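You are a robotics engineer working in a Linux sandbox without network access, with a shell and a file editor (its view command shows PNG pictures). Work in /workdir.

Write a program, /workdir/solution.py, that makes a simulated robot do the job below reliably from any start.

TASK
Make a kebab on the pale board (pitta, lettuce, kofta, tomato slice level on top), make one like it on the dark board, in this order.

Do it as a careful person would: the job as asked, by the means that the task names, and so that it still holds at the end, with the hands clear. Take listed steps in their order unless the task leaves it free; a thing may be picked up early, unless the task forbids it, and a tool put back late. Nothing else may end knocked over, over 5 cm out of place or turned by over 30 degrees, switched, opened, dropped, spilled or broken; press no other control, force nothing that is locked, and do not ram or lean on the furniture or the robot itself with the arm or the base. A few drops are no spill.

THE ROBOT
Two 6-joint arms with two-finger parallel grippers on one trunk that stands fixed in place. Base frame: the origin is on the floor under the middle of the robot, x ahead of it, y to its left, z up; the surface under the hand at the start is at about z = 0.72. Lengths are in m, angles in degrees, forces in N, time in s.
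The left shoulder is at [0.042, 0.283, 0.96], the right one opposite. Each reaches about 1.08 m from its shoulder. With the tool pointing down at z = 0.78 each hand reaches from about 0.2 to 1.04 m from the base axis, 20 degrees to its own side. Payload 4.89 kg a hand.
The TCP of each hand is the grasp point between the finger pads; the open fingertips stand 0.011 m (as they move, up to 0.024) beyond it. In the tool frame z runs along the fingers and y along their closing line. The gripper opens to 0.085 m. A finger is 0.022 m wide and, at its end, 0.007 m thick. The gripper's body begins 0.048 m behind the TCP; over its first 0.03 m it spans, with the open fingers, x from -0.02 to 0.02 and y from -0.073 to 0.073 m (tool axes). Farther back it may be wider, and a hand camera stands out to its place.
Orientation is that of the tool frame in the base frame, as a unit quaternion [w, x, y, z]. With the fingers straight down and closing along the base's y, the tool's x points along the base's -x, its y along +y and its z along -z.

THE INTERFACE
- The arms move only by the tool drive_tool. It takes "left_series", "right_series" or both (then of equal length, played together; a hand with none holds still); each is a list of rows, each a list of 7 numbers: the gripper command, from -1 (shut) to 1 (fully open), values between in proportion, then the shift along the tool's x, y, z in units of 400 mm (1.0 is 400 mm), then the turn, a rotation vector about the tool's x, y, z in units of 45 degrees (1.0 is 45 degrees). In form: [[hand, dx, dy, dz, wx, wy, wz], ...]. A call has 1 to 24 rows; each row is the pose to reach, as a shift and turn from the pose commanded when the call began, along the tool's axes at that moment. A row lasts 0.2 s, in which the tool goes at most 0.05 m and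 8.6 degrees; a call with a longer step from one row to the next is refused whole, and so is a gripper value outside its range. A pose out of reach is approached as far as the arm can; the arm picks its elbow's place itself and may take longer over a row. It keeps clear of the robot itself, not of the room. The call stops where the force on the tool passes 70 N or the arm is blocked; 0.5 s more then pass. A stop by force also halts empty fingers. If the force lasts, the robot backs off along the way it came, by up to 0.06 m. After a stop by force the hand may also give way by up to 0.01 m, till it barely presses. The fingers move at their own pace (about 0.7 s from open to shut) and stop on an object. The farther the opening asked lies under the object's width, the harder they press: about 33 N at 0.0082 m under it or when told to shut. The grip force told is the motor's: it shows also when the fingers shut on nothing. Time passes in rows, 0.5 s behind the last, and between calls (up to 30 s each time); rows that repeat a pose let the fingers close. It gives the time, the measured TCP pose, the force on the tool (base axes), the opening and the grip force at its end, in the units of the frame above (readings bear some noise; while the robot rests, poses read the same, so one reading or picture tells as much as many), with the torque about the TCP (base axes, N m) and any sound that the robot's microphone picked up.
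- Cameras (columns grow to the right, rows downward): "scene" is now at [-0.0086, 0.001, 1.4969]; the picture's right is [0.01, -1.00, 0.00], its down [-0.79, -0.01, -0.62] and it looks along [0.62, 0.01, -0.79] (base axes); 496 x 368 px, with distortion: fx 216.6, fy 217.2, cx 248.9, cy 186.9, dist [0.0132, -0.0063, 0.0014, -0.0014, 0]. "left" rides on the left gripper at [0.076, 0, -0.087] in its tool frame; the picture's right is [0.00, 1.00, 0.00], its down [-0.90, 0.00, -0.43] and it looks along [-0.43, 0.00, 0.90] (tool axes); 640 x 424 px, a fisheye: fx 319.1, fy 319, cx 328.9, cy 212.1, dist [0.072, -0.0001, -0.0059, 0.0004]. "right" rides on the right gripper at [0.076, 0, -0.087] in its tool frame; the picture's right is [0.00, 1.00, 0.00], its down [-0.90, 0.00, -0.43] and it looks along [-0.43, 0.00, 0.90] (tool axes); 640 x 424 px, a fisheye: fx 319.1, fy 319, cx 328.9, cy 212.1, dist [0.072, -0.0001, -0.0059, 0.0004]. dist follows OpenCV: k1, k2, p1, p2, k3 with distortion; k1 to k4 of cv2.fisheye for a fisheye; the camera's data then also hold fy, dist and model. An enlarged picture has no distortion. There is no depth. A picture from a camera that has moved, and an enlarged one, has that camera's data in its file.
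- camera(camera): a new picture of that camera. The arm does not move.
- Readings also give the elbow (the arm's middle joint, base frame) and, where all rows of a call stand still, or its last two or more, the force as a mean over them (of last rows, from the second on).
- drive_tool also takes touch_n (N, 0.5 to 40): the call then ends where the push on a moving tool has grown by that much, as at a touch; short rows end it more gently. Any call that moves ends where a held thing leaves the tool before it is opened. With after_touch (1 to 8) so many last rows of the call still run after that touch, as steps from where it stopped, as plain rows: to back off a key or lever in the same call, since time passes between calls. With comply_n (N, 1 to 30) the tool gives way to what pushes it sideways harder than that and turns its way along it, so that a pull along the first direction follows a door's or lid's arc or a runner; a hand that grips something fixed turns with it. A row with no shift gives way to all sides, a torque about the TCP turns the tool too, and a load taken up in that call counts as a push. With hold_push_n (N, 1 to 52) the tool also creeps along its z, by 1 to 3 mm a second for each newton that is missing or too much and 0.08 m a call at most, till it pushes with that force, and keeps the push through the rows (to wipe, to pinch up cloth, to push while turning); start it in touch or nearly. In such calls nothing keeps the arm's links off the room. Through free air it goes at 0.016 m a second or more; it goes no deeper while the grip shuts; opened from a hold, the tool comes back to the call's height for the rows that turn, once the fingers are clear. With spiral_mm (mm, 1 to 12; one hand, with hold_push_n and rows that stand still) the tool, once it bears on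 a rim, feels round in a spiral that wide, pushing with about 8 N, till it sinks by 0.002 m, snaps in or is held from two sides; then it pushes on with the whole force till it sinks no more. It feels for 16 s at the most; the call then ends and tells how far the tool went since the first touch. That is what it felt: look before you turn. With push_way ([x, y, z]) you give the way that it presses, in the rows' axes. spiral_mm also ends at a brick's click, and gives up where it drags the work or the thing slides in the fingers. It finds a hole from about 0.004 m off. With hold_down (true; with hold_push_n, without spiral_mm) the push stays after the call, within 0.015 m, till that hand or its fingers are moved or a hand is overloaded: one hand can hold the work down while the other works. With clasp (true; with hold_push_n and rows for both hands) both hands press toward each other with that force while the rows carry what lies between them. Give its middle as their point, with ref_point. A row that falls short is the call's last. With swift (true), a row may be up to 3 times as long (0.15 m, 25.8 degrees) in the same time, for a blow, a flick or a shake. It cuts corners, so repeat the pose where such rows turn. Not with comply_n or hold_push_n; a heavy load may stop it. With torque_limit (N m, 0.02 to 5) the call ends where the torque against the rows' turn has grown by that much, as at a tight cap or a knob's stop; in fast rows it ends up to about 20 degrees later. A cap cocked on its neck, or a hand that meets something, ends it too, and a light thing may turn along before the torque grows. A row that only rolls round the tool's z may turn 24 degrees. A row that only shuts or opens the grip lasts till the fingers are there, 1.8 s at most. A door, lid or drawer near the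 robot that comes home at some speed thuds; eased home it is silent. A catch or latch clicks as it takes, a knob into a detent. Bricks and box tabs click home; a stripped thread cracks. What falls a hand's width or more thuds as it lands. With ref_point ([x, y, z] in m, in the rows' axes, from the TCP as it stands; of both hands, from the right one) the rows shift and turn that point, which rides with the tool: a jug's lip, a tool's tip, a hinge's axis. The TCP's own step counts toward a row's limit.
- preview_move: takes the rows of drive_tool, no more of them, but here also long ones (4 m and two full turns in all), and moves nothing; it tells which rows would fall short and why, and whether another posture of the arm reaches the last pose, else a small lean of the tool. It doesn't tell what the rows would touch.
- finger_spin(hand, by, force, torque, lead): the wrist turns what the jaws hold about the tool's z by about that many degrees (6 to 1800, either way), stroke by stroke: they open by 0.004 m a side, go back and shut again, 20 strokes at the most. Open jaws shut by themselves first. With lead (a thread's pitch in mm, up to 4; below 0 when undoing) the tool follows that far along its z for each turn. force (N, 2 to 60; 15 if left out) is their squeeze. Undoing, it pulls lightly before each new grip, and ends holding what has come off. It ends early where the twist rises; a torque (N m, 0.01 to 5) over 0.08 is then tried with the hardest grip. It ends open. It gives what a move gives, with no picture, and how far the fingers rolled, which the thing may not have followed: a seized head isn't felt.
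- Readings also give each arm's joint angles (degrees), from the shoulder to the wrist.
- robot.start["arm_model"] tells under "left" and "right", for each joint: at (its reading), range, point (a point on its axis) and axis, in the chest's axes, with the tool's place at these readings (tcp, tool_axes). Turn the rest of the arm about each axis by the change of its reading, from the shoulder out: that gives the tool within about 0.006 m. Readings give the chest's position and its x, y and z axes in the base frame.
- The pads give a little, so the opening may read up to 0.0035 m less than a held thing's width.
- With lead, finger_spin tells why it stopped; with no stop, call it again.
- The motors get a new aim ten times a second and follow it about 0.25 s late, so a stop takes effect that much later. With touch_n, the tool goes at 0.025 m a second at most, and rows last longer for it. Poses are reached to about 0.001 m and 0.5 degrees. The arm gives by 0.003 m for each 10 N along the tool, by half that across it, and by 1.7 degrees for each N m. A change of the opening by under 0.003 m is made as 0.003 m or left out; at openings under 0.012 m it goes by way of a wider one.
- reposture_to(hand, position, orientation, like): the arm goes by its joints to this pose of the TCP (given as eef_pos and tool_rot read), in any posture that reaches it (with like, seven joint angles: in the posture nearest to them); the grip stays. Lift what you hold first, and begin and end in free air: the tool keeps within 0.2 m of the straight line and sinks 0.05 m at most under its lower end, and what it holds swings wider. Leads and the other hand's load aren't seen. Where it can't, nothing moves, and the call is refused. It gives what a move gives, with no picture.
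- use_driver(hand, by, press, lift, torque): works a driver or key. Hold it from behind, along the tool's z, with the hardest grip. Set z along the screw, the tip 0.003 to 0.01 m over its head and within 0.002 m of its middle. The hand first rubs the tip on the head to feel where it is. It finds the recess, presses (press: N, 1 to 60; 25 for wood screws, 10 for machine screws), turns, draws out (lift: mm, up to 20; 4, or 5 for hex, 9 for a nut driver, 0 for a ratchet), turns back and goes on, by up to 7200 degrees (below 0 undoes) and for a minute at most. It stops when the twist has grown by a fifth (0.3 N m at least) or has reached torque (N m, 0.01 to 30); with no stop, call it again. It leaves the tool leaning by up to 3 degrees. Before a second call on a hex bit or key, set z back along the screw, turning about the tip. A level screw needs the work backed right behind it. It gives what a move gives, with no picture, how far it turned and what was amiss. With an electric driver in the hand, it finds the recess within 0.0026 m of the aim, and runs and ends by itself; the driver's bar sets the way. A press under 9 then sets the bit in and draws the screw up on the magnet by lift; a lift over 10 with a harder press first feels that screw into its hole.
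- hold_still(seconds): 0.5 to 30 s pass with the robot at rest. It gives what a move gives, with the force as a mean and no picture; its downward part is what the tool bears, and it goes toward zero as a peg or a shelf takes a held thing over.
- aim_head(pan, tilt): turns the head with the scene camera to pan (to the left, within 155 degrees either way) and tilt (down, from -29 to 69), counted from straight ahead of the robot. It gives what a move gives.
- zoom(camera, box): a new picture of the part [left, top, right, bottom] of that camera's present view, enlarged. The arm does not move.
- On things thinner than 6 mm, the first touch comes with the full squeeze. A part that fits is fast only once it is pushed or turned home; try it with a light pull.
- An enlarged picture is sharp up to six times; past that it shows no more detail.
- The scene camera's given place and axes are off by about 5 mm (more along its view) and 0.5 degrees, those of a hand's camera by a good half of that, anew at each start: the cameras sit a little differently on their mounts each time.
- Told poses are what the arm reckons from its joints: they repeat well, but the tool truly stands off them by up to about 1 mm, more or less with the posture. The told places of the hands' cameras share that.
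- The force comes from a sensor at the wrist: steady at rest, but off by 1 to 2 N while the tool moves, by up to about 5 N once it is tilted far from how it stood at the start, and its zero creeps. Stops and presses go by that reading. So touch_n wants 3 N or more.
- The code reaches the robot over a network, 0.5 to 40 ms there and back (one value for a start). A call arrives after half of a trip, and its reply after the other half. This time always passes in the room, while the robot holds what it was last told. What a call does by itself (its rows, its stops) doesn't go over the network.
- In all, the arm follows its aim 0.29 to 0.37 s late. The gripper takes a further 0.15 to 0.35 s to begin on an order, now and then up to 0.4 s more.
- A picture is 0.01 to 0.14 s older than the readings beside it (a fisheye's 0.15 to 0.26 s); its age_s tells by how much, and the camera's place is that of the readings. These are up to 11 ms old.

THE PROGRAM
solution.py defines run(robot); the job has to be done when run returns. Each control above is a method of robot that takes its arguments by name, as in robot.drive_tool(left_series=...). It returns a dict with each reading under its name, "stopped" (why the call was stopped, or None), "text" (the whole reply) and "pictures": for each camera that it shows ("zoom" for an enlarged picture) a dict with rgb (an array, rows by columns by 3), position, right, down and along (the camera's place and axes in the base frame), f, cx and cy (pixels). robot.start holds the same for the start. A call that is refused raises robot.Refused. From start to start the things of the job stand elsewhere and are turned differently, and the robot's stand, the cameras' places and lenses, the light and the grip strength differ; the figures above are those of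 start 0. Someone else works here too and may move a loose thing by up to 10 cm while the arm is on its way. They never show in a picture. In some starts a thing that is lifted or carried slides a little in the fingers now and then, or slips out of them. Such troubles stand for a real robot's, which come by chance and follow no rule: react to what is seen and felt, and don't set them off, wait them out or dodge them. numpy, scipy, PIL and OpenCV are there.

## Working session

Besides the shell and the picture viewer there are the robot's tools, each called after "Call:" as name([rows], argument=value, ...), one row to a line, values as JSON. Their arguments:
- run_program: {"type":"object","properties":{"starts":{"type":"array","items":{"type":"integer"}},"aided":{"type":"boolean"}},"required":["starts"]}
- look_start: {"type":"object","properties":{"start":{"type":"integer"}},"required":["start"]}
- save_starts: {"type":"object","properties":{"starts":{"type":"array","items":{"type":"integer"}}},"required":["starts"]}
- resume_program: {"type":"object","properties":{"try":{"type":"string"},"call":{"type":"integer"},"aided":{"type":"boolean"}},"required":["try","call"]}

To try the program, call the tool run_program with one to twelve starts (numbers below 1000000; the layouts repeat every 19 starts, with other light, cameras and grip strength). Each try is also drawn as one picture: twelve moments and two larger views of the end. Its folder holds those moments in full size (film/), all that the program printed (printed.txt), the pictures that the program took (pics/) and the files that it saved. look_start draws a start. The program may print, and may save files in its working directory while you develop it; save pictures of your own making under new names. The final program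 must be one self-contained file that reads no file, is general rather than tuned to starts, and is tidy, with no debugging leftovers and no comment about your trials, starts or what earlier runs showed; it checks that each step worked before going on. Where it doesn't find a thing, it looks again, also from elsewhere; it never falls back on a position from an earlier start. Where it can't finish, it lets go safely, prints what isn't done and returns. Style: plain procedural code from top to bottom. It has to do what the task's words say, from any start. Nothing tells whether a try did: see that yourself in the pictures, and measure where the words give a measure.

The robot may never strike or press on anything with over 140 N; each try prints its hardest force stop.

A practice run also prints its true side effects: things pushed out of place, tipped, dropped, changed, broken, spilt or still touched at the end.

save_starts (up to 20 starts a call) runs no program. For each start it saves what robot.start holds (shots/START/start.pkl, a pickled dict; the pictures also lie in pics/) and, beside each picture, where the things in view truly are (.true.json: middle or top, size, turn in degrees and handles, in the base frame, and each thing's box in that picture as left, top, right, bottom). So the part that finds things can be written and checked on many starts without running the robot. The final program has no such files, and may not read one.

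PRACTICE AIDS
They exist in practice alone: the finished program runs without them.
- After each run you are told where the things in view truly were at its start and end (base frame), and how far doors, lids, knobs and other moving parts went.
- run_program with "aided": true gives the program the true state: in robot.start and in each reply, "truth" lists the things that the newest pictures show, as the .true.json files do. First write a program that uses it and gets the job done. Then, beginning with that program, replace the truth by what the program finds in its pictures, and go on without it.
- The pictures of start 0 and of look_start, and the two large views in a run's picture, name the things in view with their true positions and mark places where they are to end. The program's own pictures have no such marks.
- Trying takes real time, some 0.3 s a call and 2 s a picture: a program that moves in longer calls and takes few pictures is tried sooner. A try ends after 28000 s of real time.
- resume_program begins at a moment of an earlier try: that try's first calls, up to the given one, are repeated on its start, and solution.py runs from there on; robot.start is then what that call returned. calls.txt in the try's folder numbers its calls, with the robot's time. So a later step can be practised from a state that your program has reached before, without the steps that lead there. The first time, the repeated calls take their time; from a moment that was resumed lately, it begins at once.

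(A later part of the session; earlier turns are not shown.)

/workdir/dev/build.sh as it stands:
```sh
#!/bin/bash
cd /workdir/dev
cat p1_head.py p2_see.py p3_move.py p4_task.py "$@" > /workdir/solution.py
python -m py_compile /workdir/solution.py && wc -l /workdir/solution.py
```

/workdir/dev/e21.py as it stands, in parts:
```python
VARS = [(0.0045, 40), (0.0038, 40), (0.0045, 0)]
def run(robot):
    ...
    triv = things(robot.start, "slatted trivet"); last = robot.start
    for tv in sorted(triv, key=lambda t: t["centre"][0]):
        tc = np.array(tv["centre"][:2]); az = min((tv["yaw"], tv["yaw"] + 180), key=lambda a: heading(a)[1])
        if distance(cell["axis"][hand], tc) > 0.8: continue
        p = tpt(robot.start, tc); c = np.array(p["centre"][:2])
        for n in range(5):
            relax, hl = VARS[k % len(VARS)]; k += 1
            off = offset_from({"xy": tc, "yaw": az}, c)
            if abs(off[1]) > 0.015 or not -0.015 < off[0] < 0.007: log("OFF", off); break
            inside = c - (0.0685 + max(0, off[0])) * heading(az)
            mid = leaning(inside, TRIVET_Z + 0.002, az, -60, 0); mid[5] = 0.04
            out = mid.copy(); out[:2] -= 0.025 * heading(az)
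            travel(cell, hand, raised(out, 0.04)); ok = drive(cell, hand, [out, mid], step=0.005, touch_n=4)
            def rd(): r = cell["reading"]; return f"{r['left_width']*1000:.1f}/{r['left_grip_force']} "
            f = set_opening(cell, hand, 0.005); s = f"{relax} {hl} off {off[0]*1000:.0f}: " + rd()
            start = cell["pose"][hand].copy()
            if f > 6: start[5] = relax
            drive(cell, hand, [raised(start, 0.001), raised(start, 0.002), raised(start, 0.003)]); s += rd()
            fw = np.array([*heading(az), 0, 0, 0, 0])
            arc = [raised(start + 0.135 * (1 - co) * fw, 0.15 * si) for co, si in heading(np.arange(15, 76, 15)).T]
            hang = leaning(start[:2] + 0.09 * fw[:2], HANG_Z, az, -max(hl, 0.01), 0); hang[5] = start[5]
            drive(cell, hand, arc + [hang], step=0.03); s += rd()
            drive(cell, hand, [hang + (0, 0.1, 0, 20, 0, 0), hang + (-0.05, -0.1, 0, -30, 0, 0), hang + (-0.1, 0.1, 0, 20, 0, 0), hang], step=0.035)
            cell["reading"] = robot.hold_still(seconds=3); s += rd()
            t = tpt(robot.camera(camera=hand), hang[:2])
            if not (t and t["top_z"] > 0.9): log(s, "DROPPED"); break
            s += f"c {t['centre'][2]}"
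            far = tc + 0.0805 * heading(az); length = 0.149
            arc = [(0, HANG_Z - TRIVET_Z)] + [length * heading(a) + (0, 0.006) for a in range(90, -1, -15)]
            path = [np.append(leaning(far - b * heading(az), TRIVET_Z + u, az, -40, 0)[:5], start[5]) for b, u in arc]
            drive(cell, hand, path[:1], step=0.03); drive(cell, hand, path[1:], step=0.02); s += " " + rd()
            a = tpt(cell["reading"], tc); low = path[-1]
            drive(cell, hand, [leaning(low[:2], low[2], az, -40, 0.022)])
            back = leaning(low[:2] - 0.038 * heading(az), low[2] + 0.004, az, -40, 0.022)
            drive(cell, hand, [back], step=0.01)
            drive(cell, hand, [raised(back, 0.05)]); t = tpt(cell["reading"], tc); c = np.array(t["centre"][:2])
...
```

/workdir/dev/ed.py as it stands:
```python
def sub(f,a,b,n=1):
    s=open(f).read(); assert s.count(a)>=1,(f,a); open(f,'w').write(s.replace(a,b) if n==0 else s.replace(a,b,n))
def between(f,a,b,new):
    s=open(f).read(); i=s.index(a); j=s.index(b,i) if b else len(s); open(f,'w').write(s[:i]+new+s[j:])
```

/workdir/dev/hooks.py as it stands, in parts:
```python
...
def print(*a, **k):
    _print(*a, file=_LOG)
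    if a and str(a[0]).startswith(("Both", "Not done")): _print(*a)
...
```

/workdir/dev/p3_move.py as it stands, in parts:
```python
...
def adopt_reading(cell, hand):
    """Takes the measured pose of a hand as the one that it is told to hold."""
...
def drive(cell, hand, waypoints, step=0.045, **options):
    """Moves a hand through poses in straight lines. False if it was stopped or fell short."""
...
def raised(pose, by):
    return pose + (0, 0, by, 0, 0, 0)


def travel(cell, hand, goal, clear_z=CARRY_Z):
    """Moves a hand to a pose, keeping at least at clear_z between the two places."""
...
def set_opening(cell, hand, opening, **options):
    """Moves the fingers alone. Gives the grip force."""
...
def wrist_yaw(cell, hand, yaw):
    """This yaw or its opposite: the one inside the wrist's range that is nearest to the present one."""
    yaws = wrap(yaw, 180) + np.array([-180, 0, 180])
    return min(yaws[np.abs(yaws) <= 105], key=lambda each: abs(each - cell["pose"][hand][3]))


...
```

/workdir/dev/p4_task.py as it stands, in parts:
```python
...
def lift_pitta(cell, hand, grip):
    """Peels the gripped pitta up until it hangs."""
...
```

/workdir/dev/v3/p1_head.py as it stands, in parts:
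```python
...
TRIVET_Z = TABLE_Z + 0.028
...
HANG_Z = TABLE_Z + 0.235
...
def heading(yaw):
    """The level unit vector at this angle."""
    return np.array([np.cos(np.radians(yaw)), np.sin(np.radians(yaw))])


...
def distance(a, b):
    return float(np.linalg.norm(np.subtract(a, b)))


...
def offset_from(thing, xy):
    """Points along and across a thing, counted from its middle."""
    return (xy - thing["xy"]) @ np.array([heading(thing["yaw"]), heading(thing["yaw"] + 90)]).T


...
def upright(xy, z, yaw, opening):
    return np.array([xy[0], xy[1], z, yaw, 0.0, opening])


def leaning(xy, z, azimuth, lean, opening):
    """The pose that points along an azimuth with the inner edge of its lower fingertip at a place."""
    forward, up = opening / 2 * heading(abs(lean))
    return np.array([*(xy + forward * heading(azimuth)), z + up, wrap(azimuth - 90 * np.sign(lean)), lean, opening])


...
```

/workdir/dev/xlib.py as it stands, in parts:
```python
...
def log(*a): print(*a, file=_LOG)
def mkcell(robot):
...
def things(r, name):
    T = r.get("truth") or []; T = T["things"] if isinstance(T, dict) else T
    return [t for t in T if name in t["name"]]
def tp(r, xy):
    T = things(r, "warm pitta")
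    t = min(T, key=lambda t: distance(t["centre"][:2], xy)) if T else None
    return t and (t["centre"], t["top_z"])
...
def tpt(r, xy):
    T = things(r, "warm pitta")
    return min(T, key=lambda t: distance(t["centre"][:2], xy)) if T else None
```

View /tmp/a.png

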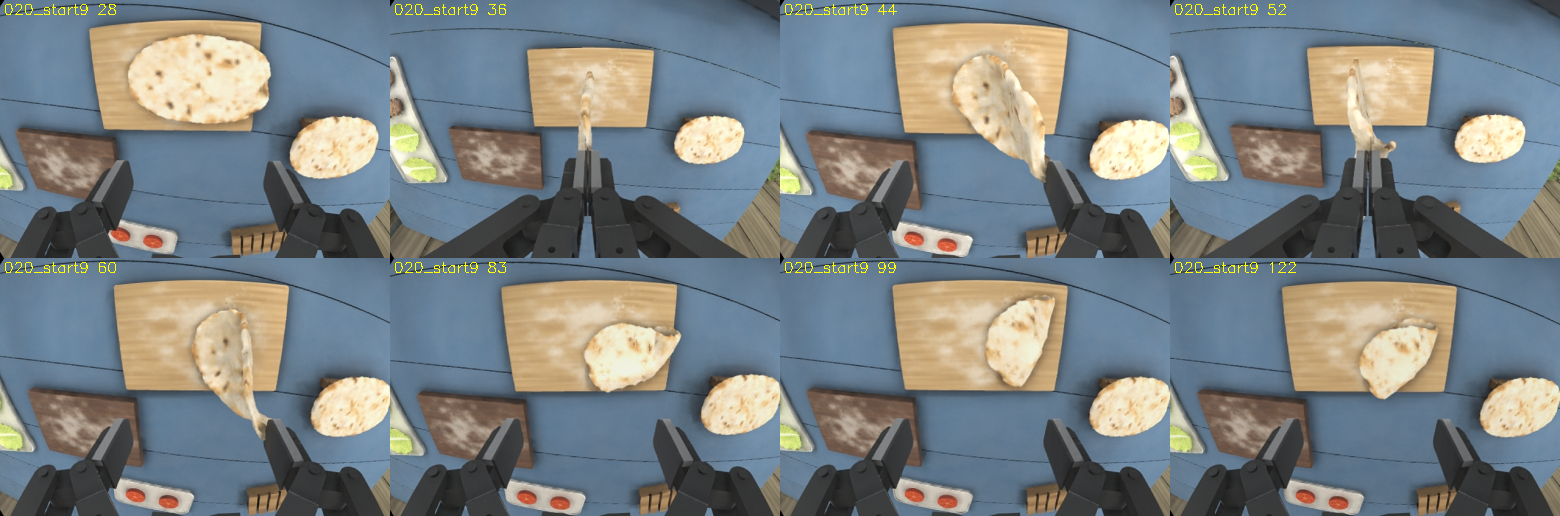

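```bash
cd /workdir/dev; python - <<'E'
from ed import *
import shutil; shutil.copy('e21.py','e22.py')
sub('e22.py','VARS = [(0.0045, 40), (0.0038, 40), (0.0045, 0)]','VARS = [(0.006, 40), (0.0056, 40), (0.006, 60)]')
sub('e22.py','f = set_opening(cell, hand, 0.005);','f = set_opening(cell, hand, relax);')
sub('e22.py','''            start = cell["pose"][hand].copy()
            if f > 6: start[5] = relax
''','''            if f > 6: set_opening(cell, hand, 0.0066); s += "RELAX " + rd()
            start = cell["pose"][hand].copy()
''')
sub('e22.py','far = tc + 0.0805 * heading(az)','far = tc + 0.069 * heading(az)')
sub('e22.py','not -0.015 < off[0] < 0.007','not -0.018 < off[0] < 0.007')
E
./build.sh xlib.py e22.py
```

```text
995 /workdir/solution.py
```

Call:
run_program(starts=[7,9,10,13,15,16], aided=true)

```text
start 7: the program ran to its end; ended at 47 s after 18 calls; force stops 0; side effects: none; picture: runs/031_start7/film.png
truly, at the start (base frame, m): warm pitta middle [0.573, 0.475, 0.751]; warm pitta middle [0.762, 0.42, 0.751]; cos lettuce leaf middle [0.714, -0.296, 0.732], turned -92.0 degrees; cos lettuce leaf middle [0.813, -0.299, 0.732], turned -92.0 degrees; lamb kofta middle [0.56, -0.294, 0.734]; lamb kofta middle [0.632, -0.299, 0.733]; tomato slice middle [0.779, 0.096, 0.729]; tomato slice middle [0.792, 0.021, 0.729]; pale board middle [0.475, 0.214, 0.729], turned -125.0 degrees; dark board middle [0.517, -0.028, 0.729], turned 169.0 degrees; white fillings tray middle [0.691, -0.297, 0.726], turned -92.0 degrees; slatted trivet middle [0.573, 0.474, 0.734], turned -90.0 degrees; slatted trivet middle [0.762, 0.421, 0.734], turned -61.0 degrees
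truly, at the end (base frame, m): warm pitta middle [0.573, 0.475, 0.751]; warm pitta middle [0.781, 0.388, 0.746]; cos lettuce leaf middle [0.714, -0.296, 0.732], turned -92.0 degrees; cos lettuce leaf middle [0.813, -0.299, 0.732], turned -92.0 degrees; lamb kofta middle [0.56, -0.294, 0.734]; lamb kofta middle [0.632, -0.299, 0.733]; tomato slice middle [0.779, 0.096, 0.729]; tomato slice middle [0.792, 0.021, 0.729]; pale board middle [0.475, 0.214, 0.729], turned -125.0 degrees; dark board middle [0.517, -0.028, 0.729], turned 169.0 degrees; slatted trivet middle [0.762, 0.421, 0.734], turned -61.0 degrees; slatted trivet middle [0.573, 0.474, 0.734], turned -90.0 degrees; white fillings tray middle [0.691, -0.297, 0.726], turned -92.0 degrees; white tomato dish middle [0.786, 0.059, 0.724], turned -80.0 degrees

start 9: the program ran to its end; ended at 46 s after 18 calls; force stops 0; side effects: none; picture: runs/031_start9/film.png
truly, at the start (base frame, m): warm pitta middle [0.446, 0.241, 0.751]; warm pitta middle [0.7, 0.195, 0.751]; cos lettuce leaf middle [0.558, -0.493, 0.732], turned -73.0 degrees; cos lettuce leaf middle [0.653, -0.464, 0.732], turned -73.0 degrees; lamb kofta middle [0.412, -0.541, 0.734]; lamb kofta middle [0.481, -0.522, 0.733]; tomato slice middle [0.75, -0.041, 0.729]; tomato slice middle [0.744, -0.116, 0.729]; pale board middle [0.387, -0.019, 0.729], turned 98.0 degrees; dark board middle [0.566, -0.202, 0.729], turned -86.0 degrees; slatted trivet middle [0.7, 0.196, 0.734], turned -74.0 degrees; white fillings tray middle [0.537, -0.501, 0.726], turned -73.0 degrees; white tomato dish middle [0.747, -0.078, 0.724], turned -94.0 degrees; slatted trivet middle [0.446, 0.24, 0.734], turned -85.0 degrees
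truly, at the end (base frame, m): warm pitta middle [0.446, 0.241, 0.751]; warm pitta middle [0.7, 0.196, 0.751]; cos lettuce leaf middle [0.558, -0.493, 0.732], turned -73.0 degrees; cos lettuce leaf middle [0.653, -0.464, 0.732], turned -73.0 degrees; lamb kofta middle [0.412, -0.541, 0.734]; lamb kofta middle [0.481, -0.522, 0.733]; tomato slice middle [0.75, -0.041, 0.729]; tomato slice middle [0.744, -0.116, 0.729]; pale board middle [0.387, -0.019, 0.729], turned 98.0 degrees; dark board middle [0.566, -0.202, 0.729], turned -86.0 degrees; slatted trivet middle [0.7, 0.196, 0.734], turned -74.0 degrees; white fillings tray middle [0.537, -0.501, 0.726], turned -73.0 degrees; slatted trivet middle [0.446, 0.24, 0.734], turned -85.0 degrees; white tomato dish middle [0.747, -0.078, 0.724], turned -94.0 degrees

start 10: the program ran to its end; ended at 55 s after 23 calls; force stops 0; side effects: none; picture: runs/031_start10/film.png
truly, at the start (base frame, m): warm pitta middle [0.615, 0.415, 0.751]; warm pitta middle [0.794, 0.447, 0.751]; cos lettuce leaf middle [0.768, -0.316, 0.732], turned -87.0 degrees; cos lettuce leaf middle [0.867, -0.311, 0.732], turned -87.0 degrees; lamb kofta middle [0.615, -0.327, 0.734]; lamb kofta middle [0.686, -0.326, 0.733]; tomato slice middle [0.837, -0.002, 0.729]; tomato slice middle [0.873, -0.069, 0.729]; pale board middle [0.596, 0.194, 0.729], turned 122.0 degrees; dark board middle [0.592, -0.071, 0.729], turned 163.0 degrees; slatted trivet middle [0.614, 0.415, 0.734], turned -116.0 degrees; slatted trivet middle [0.794, 0.447, 0.734], turned -78.0 degrees; white fillings tray middle [0.745, -0.319, 0.726], turned -87.0 degrees; white tomato dish middle [0.855, -0.036, 0.724], turned -61.0 degrees
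truly, at the end (base frame, m): warm pitta middle [0.615, 0.416, 0.751]; warm pitta middle [0.818, 0.321, 0.727]; cos lettuce leaf middle [0.768, -0.316, 0.732], turned -87.0 degrees; cos lettuce leaf middle [0.867, -0.311, 0.732], turned -87.0 degrees; lamb kofta middle [0.615, -0.327, 0.734]; lamb kofta middle [0.686, -0.326, 0.733]; tomato slice middle [0.837, -0.002, 0.729]; tomato slice middle [0.873, -0.069, 0.729]; pale board middle [0.596, 0.194, 0.729], turned 122.0 degrees; dark board middle [0.592, -0.071, 0.729], turned 163.0 degrees; slatted trivet middle [0.794, 0.447, 0.734], turned -78.0 degrees; slatted trivet middle [0.614, 0.415, 0.734], turned -116.0 degrees; white fillings tray middle [0.745, -0.319, 0.726], turned -87.0 degrees

start 13: the program ran to its end; ended at 47 s after 18 calls; force stops 0; side effects: none; picture: runs/031_start13/film.png
truly, at the start (base frame, m): warm pitta middle [0.46, 0.426, 0.751]; warm pitta middle [0.752, 0.332, 0.751]; cos lettuce leaf middle [0.565, -0.298, 0.732], turned -89.0 degrees; cos lettuce leaf middle [0.663, -0.296, 0.732], turned -89.0 degrees; lamb kofta middle [0.411, -0.303, 0.734]; lamb kofta middle [0.482, -0.304, 0.733]; tomato slice middle [0.739, 0.0, 0.729]; tomato slice middle [0.766, -0.071, 0.729]; pale board middle [0.535, 0.196, 0.729], turned -134.0 degrees; dark board middle [0.568, -0.061, 0.729], turned -92.0 degrees; slatted trivet middle [0.459, 0.425, 0.734], turned -60.0 degrees; white fillings tray middle [0.541, -0.3, 0.726], turned -89.0 degrees; slatted trivet middle [0.752, 0.332, 0.734], turned -121.0 degrees; white tomato dish middle [0.753, -0.035, 0.724], turned -70.0 degrees
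truly, at the end (base frame, m): warm pitta middle [0.459, 0.426, 0.751]; warm pitta middle [0.752, 0.333, 0.751]; cos lettuce leaf middle [0.565, -0.298, 0.732], turned -89.0 degrees; cos lettuce leaf middle [0.663, -0.296, 0.732], turned -89.0 degrees; lamb kofta middle [0.411, -0.303, 0.734]; lamb kofta middle [0.482, -0.304, 0.733]; tomato slice middle [0.739, 0.0, 0.729]; tomato slice middle [0.766, -0.071, 0.729]; pale board middle [0.535, 0.196, 0.729], turned -134.0 degrees; dark board middle [0.568, -0.061, 0.729], turned -92.0 degrees; slatted trivet middle [0.752, 0.332, 0.734], turned -121.0 degrees; white fillings tray middle [0.541, -0.3, 0.726], turned -89.0 degrees; slatted trivet middle [0.459, 0.425, 0.734], turned -60.0 degrees; white tomato dish middle [0.753, -0.035, 0.724], turned -70.0 degrees

start 15: the program ran to its end; ended at 51 s after 21 calls; force stops 0; side effects: none; picture: runs/031_start15/film.png
truly, at the start (base frame, m): warm pitta middle [0.62, 0.332, 0.751]; warm pitta middle [0.793, 0.301, 0.751]; cos lettuce leaf middle [0.666, -0.4, 0.732], turned -87.0 degrees; cos lettuce leaf middle [0.764, -0.395, 0.732], turned -87.0 degrees; lamb kofta middle [0.513, -0.412, 0.734]; lamb kofta middle [0.584, -0.411, 0.733]; tomato slice middle [0.831, -0.101, 0.729]; tomato slice middle [0.864, -0.169, 0.729]; pale board middle [0.56, 0.09, 0.729], turned 16.0 degrees; dark board middle [0.625, -0.13, 0.729], turned -92.0 degrees; slatted trivet middle [0.62, 0.331, 0.734], turned -80.0 degrees; slatted trivet middle [0.794, 0.302, 0.734], turned -105.0 degrees; white fillings tray middle [0.643, -0.403, 0.726], turned -87.0 degrees
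truly, at the end (base frame, m): warm pitta middle [0.63, 0.299, 0.747]; warm pitta middle [0.788, 0.25, 0.742]; cos lettuce leaf middle [0.666, -0.4, 0.732], turned -87.0 degrees; cos lettuce leaf middle [0.764, -0.395, 0.732], turned -87.0 degrees; lamb kofta middle [0.513, -0.412, 0.734]; lamb kofta middle [0.584, -0.411, 0.733]; tomato slice middle [0.831, -0.101, 0.729]; tomato slice middle [0.864, -0.169, 0.729]; pale board middle [0.56, 0.09, 0.729], turned 16.0 degrees; dark board middle [0.625, -0.13, 0.729], turned -92.0 degrees; slatted trivet middle [0.794, 0.302, 0.734], turned -105.0 degrees; slatted trivet middle [0.62, 0.331, 0.734], turned -80.0 degrees; white fillings tray middle [0.643, -0.403, 0.726], turned -87.0 degrees

start 16: the program ran to its end; ended at 73 s after 29 calls; force stops 0; side effects: none; picture: runs/031_start16/film.png
truly, at the start (base frame, m): warm pitta middle [0.59, 0.415, 0.751]; warm pitta middle [0.798, 0.289, 0.751]; cos lettuce leaf middle [0.652, -0.303, 0.732], turned -86.0 degrees; cos lettuce leaf middle [0.75, -0.296, 0.732], turned -86.0 degrees; lamb kofta middle [0.499, -0.317, 0.734]; lamb kofta middle [0.571, -0.315, 0.733]; tomato slice middle [0.813, 0.083, 0.729]; tomato slice middle [0.794, 0.01, 0.729]; pale board middle [0.587, 0.173, 0.729], turned 92.0 degrees; dark board middle [0.55, -0.064, 0.729], turned -86.0 degrees; slatted trivet middle [0.59, 0.414, 0.734], turned -67.0 degrees; white fillings tray middle [0.629, -0.306, 0.726], turned -86.0 degrees; slatted trivet middle [0.798, 0.29, 0.734], turned -70.0 degrees; white tomato dish middle [0.803, 0.047, 0.724], turned -104.0 degrees
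truly, at the end (base frame, m): warm pitta middle [0.525, 0.297, 0.733]; warm pitta middle [0.811, 0.277, 0.756]; cos lettuce leaf middle [0.652, -0.303, 0.732], turned -86.0 degrees; cos lettuce leaf middle [0.75, -0.296, 0.732], turned -86.0 degrees; lamb kofta middle [0.499, -0.317, 0.734]; lamb kofta middle [0.571, -0.315, 0.733]; tomato slice middle [0.813, 0.083, 0.729]; tomato slice middle [0.794, 0.01, 0.729]; pale board middle [0.587, 0.173, 0.729], turned 92.0 degrees; dark board middle [0.55, -0.064, 0.729], turned -86.0 degrees; slatted trivet middle [0.798, 0.289, 0.734], turned -70.0 degrees; white fillings tray middle [0.629, -0.306, 0.726], turned -86.0 degrees; slatted trivet middle [0.59, 0.414, 0.734], turned -67.0 degrees; white tomato dish middle [0.803, 0.047, 0.724], turned -104.0 degrees
```

```bash
cd /workdir/runs; grep -H "" 031_*/log.txt | sed -e 's/031_start//; s/.log.txt:/ /' | sort -k2,3 | cut -c1-150
```

```text
10 0.0056 40 off -0: 2.0/10.6 RELAX 5.9/0.1 5.9/0.1 5.9/0.1 5.9/0.0  DROPPED
13 0.0056 40 off 0: 1.2/23.7 RELAX 5.9/0.0 5.9/0.1 5.9/0.1 5.9/0.2  DROPPED
15 0.0056 40 off 1: 4.7/1.2 4.4/0.5 4.7/0.6 4.4/0.7 c 0.848 5.2/0.0  | drag 0 top 0.756 
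16 0.0056 40 off -1: 4.1/0.7 3.7/1.3 3.7/0.5 3.7/1.1 c 0.851 3.7/1.4  | drag 3 top 0.755 
7 0.0056 40 off -1: 1.7/13.0 RELAX 5.9/0.2 5.9/0.0 5.9/0.1 5.9/0.1  DROPPED
9 0.0056 40 off 1: 1.5/16.8 RELAX 6.0/0.3 6.0/0.1 6.0/0.1 6.0/0.0  DROPPED
13 0.006 40 off -0: 1.2/29.0 RELAX 5.9/0.3 5.9/0.0 5.9/0.0 5.9/0.1  DROPPED
15 0.006 40 off -1: 6.8/0.5 6.8/0.1 6.5/0.0 6.5/0.0  DROPPED
16 0.006 40 off 1: 5.9/0.0 5.9/0.0 5.9/0.1 5.9/0.1  DROPPED
9 0.006 40 off -1: 1.2/15.8 RELAX 6.0/0.1 6.0/0.1 6.0/0.1 6.0/0.0  DROPPED
10 0.006 60 off 0: 2.0/12.5 RELAX 5.9/0.4 5.9/0.1 5.9/0.6 5.9/0.6 c 0.85 5.9/0.1  | drag 0 top 0.752 
16 0.006 60 off 2: 5.9/0.6 5.9/0.1 5.9/0.5 5.9/0.1  DROPPED
7 0.006 60 off 1: 2.0/12.9 RELAX 5.9/0.2 5.9/0.1 5.9/0.2 5.9/0.1  DROPPED
10 OFF [ 0.12823648 -0.00272133]
15 OFF [0.05178106 0.00766304]
```

```bash
cd /workdir/dev; cat > e23.py <<'E'
def run(robot):
    cell = mkcell(robot); L, R = "left", "right"
    low = cell["pose"][L].copy(); lean = low[4]; az = low[3] + 90 * np.sign(lean)
    def st(tag):
        r = cell["reading"]; print(tag, r["left_force"], tp(r, low[:2]), (r["stopped"] or "")[:30])
    xy = low[:2] + 0.055 * heading(az)
    over = upright(xy, 0.765, wrist_yaw(cell, R, az), 0.03)
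    print(travel(cell, R, over, 0.86), cell["reading"]["text"][:0])
    drive(cell, R, [raised(over, -0.035)], step=0.004, touch_n=3)
    set_opening(cell, R, 0.03, hold_push_n=6, hold_down=True)
    drive(cell, L, [leaning(low[:2], low[2], az, lean, 0.022)]); st("open")
    for k in range(1, 9):
        back = leaning(low[:2] - 0.015 * k * heading(az), low[2] + 0.008 + 0.004 * k, az, np.sign(lean) * 75, 0.022)
        drive(cell, L, [back], step=0.008); st(f"back{k}")
    adopt_reading(cell, R)
    drive(cell, R, [raised(cell["pose"][R], 0.08)]); st("Rup")
    print(tp(robot.camera(camera=R), low[:2]))
E
./build.sh xlib.py e23.py
```

```text
970 /workdir/solution.py
```

Call:
resume_program(try="020_start14", call=21, aided=true)

```text
start 14: the program ran to its end; ended at 54 s after 15 calls; force stops 0; side effects: none; picture: runs/032_start14/film.png
truly, at the start (base frame, m): warm pitta middle [0.64, 0.43, 0.751]; warm pitta middle [0.827, 0.376, 0.751]; cos lettuce leaf middle [0.717, -0.347, 0.732], turned -105.0 degrees; cos lettuce leaf middle [0.812, -0.373, 0.732], turned -105.0 degrees; lamb kofta middle [0.568, -0.311, 0.734]; lamb kofta middle [0.636, -0.332, 0.733]; tomato slice middle [0.792, 0.169, 0.729]; tomato slice middle [0.811, 0.096, 0.729]; pale board middle [0.584, 0.162, 0.729], turned 75.0 degrees; dark board middle [0.525, -0.071, 0.729], turned 11.0 degrees; slatted trivet middle [0.64, 0.429, 0.734], turned -92.0 degrees; white fillings tray middle [0.694, -0.343, 0.726], turned -105.0 degrees; slatted trivet middle [0.827, 0.377, 0.734], turned -93.0 degrees; white tomato dish middle [0.801, 0.133, 0.724], turned -76.0 degrees
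truly, at the end (base frame, m): warm pitta middle [0.581, 0.167, 0.741]; warm pitta middle [0.827, 0.376, 0.751]; cos lettuce leaf middle [0.717, -0.347, 0.732], turned -105.0 degrees; cos lettuce leaf middle [0.812, -0.373, 0.732], turned -105.0 degrees; lamb kofta middle [0.568, -0.311, 0.734]; lamb kofta middle [0.636, -0.332, 0.733]; tomato slice middle [0.792, 0.169, 0.729]; tomato slice middle [0.811, 0.096, 0.729]; pale board middle [0.584, 0.162, 0.729], turned 75.0 degrees; dark board middle [0.525, -0.071, 0.729], turned 11.0 degrees; slatted trivet middle [0.652, 0.481, 0.734], turned -94.0 degrees; slatted trivet middle [0.827, 0.377, 0.734], turned -93.0 degrees; white tomato dish middle [0.801, 0.133, 0.724], turned -76.0 degrees
True 
open [1.0, 3.2, -2.2] ([0.581, 0.165, 0.743], 0.762) 
back1 [-1.7, 1.2, 1.1] ([0.582, 0.168, 0.745], 0.771) 
back2 [-1.6, 0.1, 1.6] ([0.581, 0.167, 0.741], 0.749) 
back3 [-1.4, 0.4, 1.6] ([0.581, 0.167, 0.741], 0.749) 
back4 [-2.3, 1.2, 1.6] ([0.581, 0.167, 0.741], 0.748) 
back5 [-2.0, 1.2, 1.4] ([0.581, 0.167, 0.741], 0.748) 
back6 [-1.6, 1.5, 0.7] ([0.581, 0.167, 0.741], 0.748) 
back7 [-1.8, 1.2, 1.0] ([0.581, 0.167, 0.741], 0.748) 
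back8 [-1.9, 1.3, 1.1] ([0.581, 0.167, 0.741], 0.748) 
Rup [-2.0, 1.3, 1.0] ([0.581, 0.167, 0.741], 0.748) 
([0.581, 0.167, 0.741], 0.748)
```

Call:
resume_program(try="020_start15", call=21, aided=true)

```text
start 15: the program ran to its end; ended at 56 s after 15 calls; force stops 0; side effects: warm pitta is still touched; picture: runs/033_start15/film.png
truly, at the start (base frame, m): warm pitta middle [0.62, 0.332, 0.751]; warm pitta middle [0.793, 0.301, 0.751]; cos lettuce leaf middle [0.666, -0.4, 0.732], turned -87.0 degrees; cos lettuce leaf middle [0.764, -0.395, 0.732], turned -87.0 degrees; lamb kofta middle [0.513, -0.412, 0.734]; lamb kofta middle [0.584, -0.411, 0.733]; tomato slice middle [0.831, -0.101, 0.729]; tomato slice middle [0.864, -0.169, 0.729]; pale board middle [0.56, 0.09, 0.729], turned 16.0 degrees; dark board middle [0.625, -0.13, 0.729], turned -92.0 degrees; slatted trivet middle [0.62, 0.331, 0.734], turned -80.0 degrees; slatted trivet middle [0.794, 0.302, 0.734], turned -105.0 degrees; white fillings tray middle [0.643, -0.403, 0.726], turned -87.0 degrees
truly, at the end (base frame, m): warm pitta middle [0.574, 0.101, 0.745]; warm pitta middle [0.793, 0.301, 0.751]; cos lettuce leaf middle [0.666, -0.4, 0.732], turned -87.0 degrees; cos lettuce leaf middle [0.764, -0.395, 0.732], turned -87.0 degrees; lamb kofta middle [0.513, -0.412, 0.734]; lamb kofta middle [0.584, -0.411, 0.733]; tomato slice middle [0.831, -0.101, 0.729]; tomato slice middle [0.864, -0.169, 0.729]; pale board middle [0.56, 0.09, 0.729], turned 16.0 degrees; dark board middle [0.625, -0.13, 0.729], turned -92.0 degrees; slatted trivet middle [0.62, 0.331, 0.734], turned -80.0 degrees; white tomato dish middle [0.848, -0.135, 0.724], turned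 -64.0 degrees
True 
open [2.1, -0.7, -1.8] ([0.563, 0.096, 0.743], 0.757) 
back1 [-0.2, -1.7, 0.6] ([0.566, 0.097, 0.744], 0.765) 
back2 [0.0, -1.8, -0.2] ([0.566, 0.097, 0.744], 0.765) 
back3 [-0.7, -2.2, -0.6] ([0.566, 0.097, 0.744], 0.765) 
back4 [-1.0, -2.5, 0.0] ([0.566, 0.098, 0.744], 0.765) 
back5 [-0.8, -2.6, 0.3] ([0.566, 0.098, 0.744], 0.766) 
back6 [-0.6, -2.3, 0.0] ([0.566, 0.098, 0.744], 0.766) 
back7 [-0.8, -2.2, 0.3] ([0.566, 0.098, 0.744], 0.767) 
back8 [-0.7, -1.9, 0.5] ([0.567, 0.098, 0.744], 0.767) 
Rup [-0.5, -1.6, 0.5] ([0.574, 0.101, 0.745], 0.768) 
([0.574, 0.101, 0.745], 0.768)
```

```bash
cd /workdir/dev; cat > e24.py <<'E'
def run(robot):
    cell = mkcell(robot); hand = "left"
    rng = np.random.default_rng(int(abs(robot.start["left_eef_pos"][0]) * 1e4))
    triv = things(robot.start, "slatted trivet"); U = rng.uniform
    def rd(): r = cell["reading"]; return f"{r['left_width']*1000:.1f} {r['left_grip_force']} "
    for tv in sorted(triv, key=lambda t: t["centre"][0]):
        tc = np.array(tv["centre"][:2]); az = min((tv["yaw"], tv["yaw"] + 180), key=lambda a: heading(a)[1])
        if distance(cell["axis"][hand], tc) > 0.8: continue
        c = np.array(tpt(robot.start, tc)["centre"][:2]); bias = -0.007
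        for n in range(9):
            off = offset_from({"xy": tc, "yaw": az}, c)
            if abs(off[1]) > 0.018 or not -0.018 < off[0] < 0.011: log("OFF", off.round(3)); break
            depth = U(0.009, max(0.0091, min(0.022, 0.019 - off[0]))); lat = U(-0.008, 0.008); lean = -U(50, 64); z = U(0.749, 0.755); fixed = int(rng.integers(2))
            inside = c - (0.0845 - depth) * heading(az) + lat * heading(az + 90)
            mid = leaning(inside, z, az, lean, 0); mid[5] = 0.046
            if fixed: first = leaning(inside - 0.003 * heading(az), 0.730, az, lean, 0.046)
            else: first = raised(mid, max(0, 0.730 - (z - 0.023 * np.sin(np.radians(-lean)))))
            out = first.copy(); out[:2] -= 0.025 * heading(az)
            travel(cell, hand, raised(out, 0.03)); drive(cell, hand, [out, first], step=0.01)
            if fixed:
                drive(cell, hand, [leaning(inside - 0.003 * heading(az), 0.739, az, lean, 0.028)]); mid[5] = 0.014; drive(cell, hand, [mid])
            set_opening(cell, hand, 0.003)
            s = f"R {n} {off[0]*1000:.0f} {depth*1000:.1f} {lat*1000:.1f} {-lean:.0f} {z:.4f} {fixed} " + rd()
            lift_pitta(cell, hand, {"azimuth": az}); s += rd(); op = cell["pose"][hand][5]
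            t = tpt(cell["reading"], tc)
            if not (t and t["top_z"] > 0.9): log(s, "DROPPED"); break
            far = tc + (0.0805 + bias) * heading(az) + lat * heading(az + 90); length = 0.165 - depth
            arc = [(0, HANG_Z - TRIVET_Z, 0.01)] + [(*(length * heading(a) + (0, 0.006)), 40 - a * 0.4) for a in range(90, -1, -15)]
            path = [np.append(leaning(far - b * heading(az), TRIVET_Z + u, az, -l, 0)[:5], op) for b, u, l in arc]
            drive(cell, hand, path[:1], step=0.03); drive(cell, hand, path[1:], step=0.02); s += rd()
            a = tpt(cell["reading"], tc); low = path[-1]
            drive(cell, hand, [leaning(low[:2], low[2], az, -40, 0.022)])
            back = leaning(low[:2] - 0.04 * heading(az), low[2] + 0.004, az, -40, 0.022)
            drive(cell, hand, [back], step=0.01)
            drive(cell, hand, [raised(back, 0.045)]); t = tpt(cell["reading"], tc); c = np.array(t["centre"][:2])
            log(s, f"{distance(a['centre'], t['centre']) * 1000:.0f} {t['top_z']}", "HOOKED" if t["top_z"] > 0.775 else "")
            bias -= 0.6 * (offset_from({"xy": tc, "yaw": az}, np.array(a["centre"][:2]))[0] + 0.0)
            if t["top_z"] > 0.775:
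                def free(tag):
                    t = tpt(robot.camera(camera=hand), tc); log("U", tag, t["top_z"]); return t["top_z"] < 0.775
                done = False
                for tag in ("reclose", "shake", "reclose2"):
                    if tag == "shake":
                        cell["reading"] = robot.drive_tool(left_series=[[-0.4, 0, 0, d / 0.4, 0, 0, 0] for d in (-0.06, 0, -0.06, 0, -0.06, 0, 0)], swift=True)
                    else:
                        set_opening(cell, hand, 0.0); set_opening(cell, hand, 0.06)
                    if free(tag): done = True; break
                if not done: return
                break
E
./build.sh xlib.py e24.py
```

```text
1002 /workdir/solution.py
```

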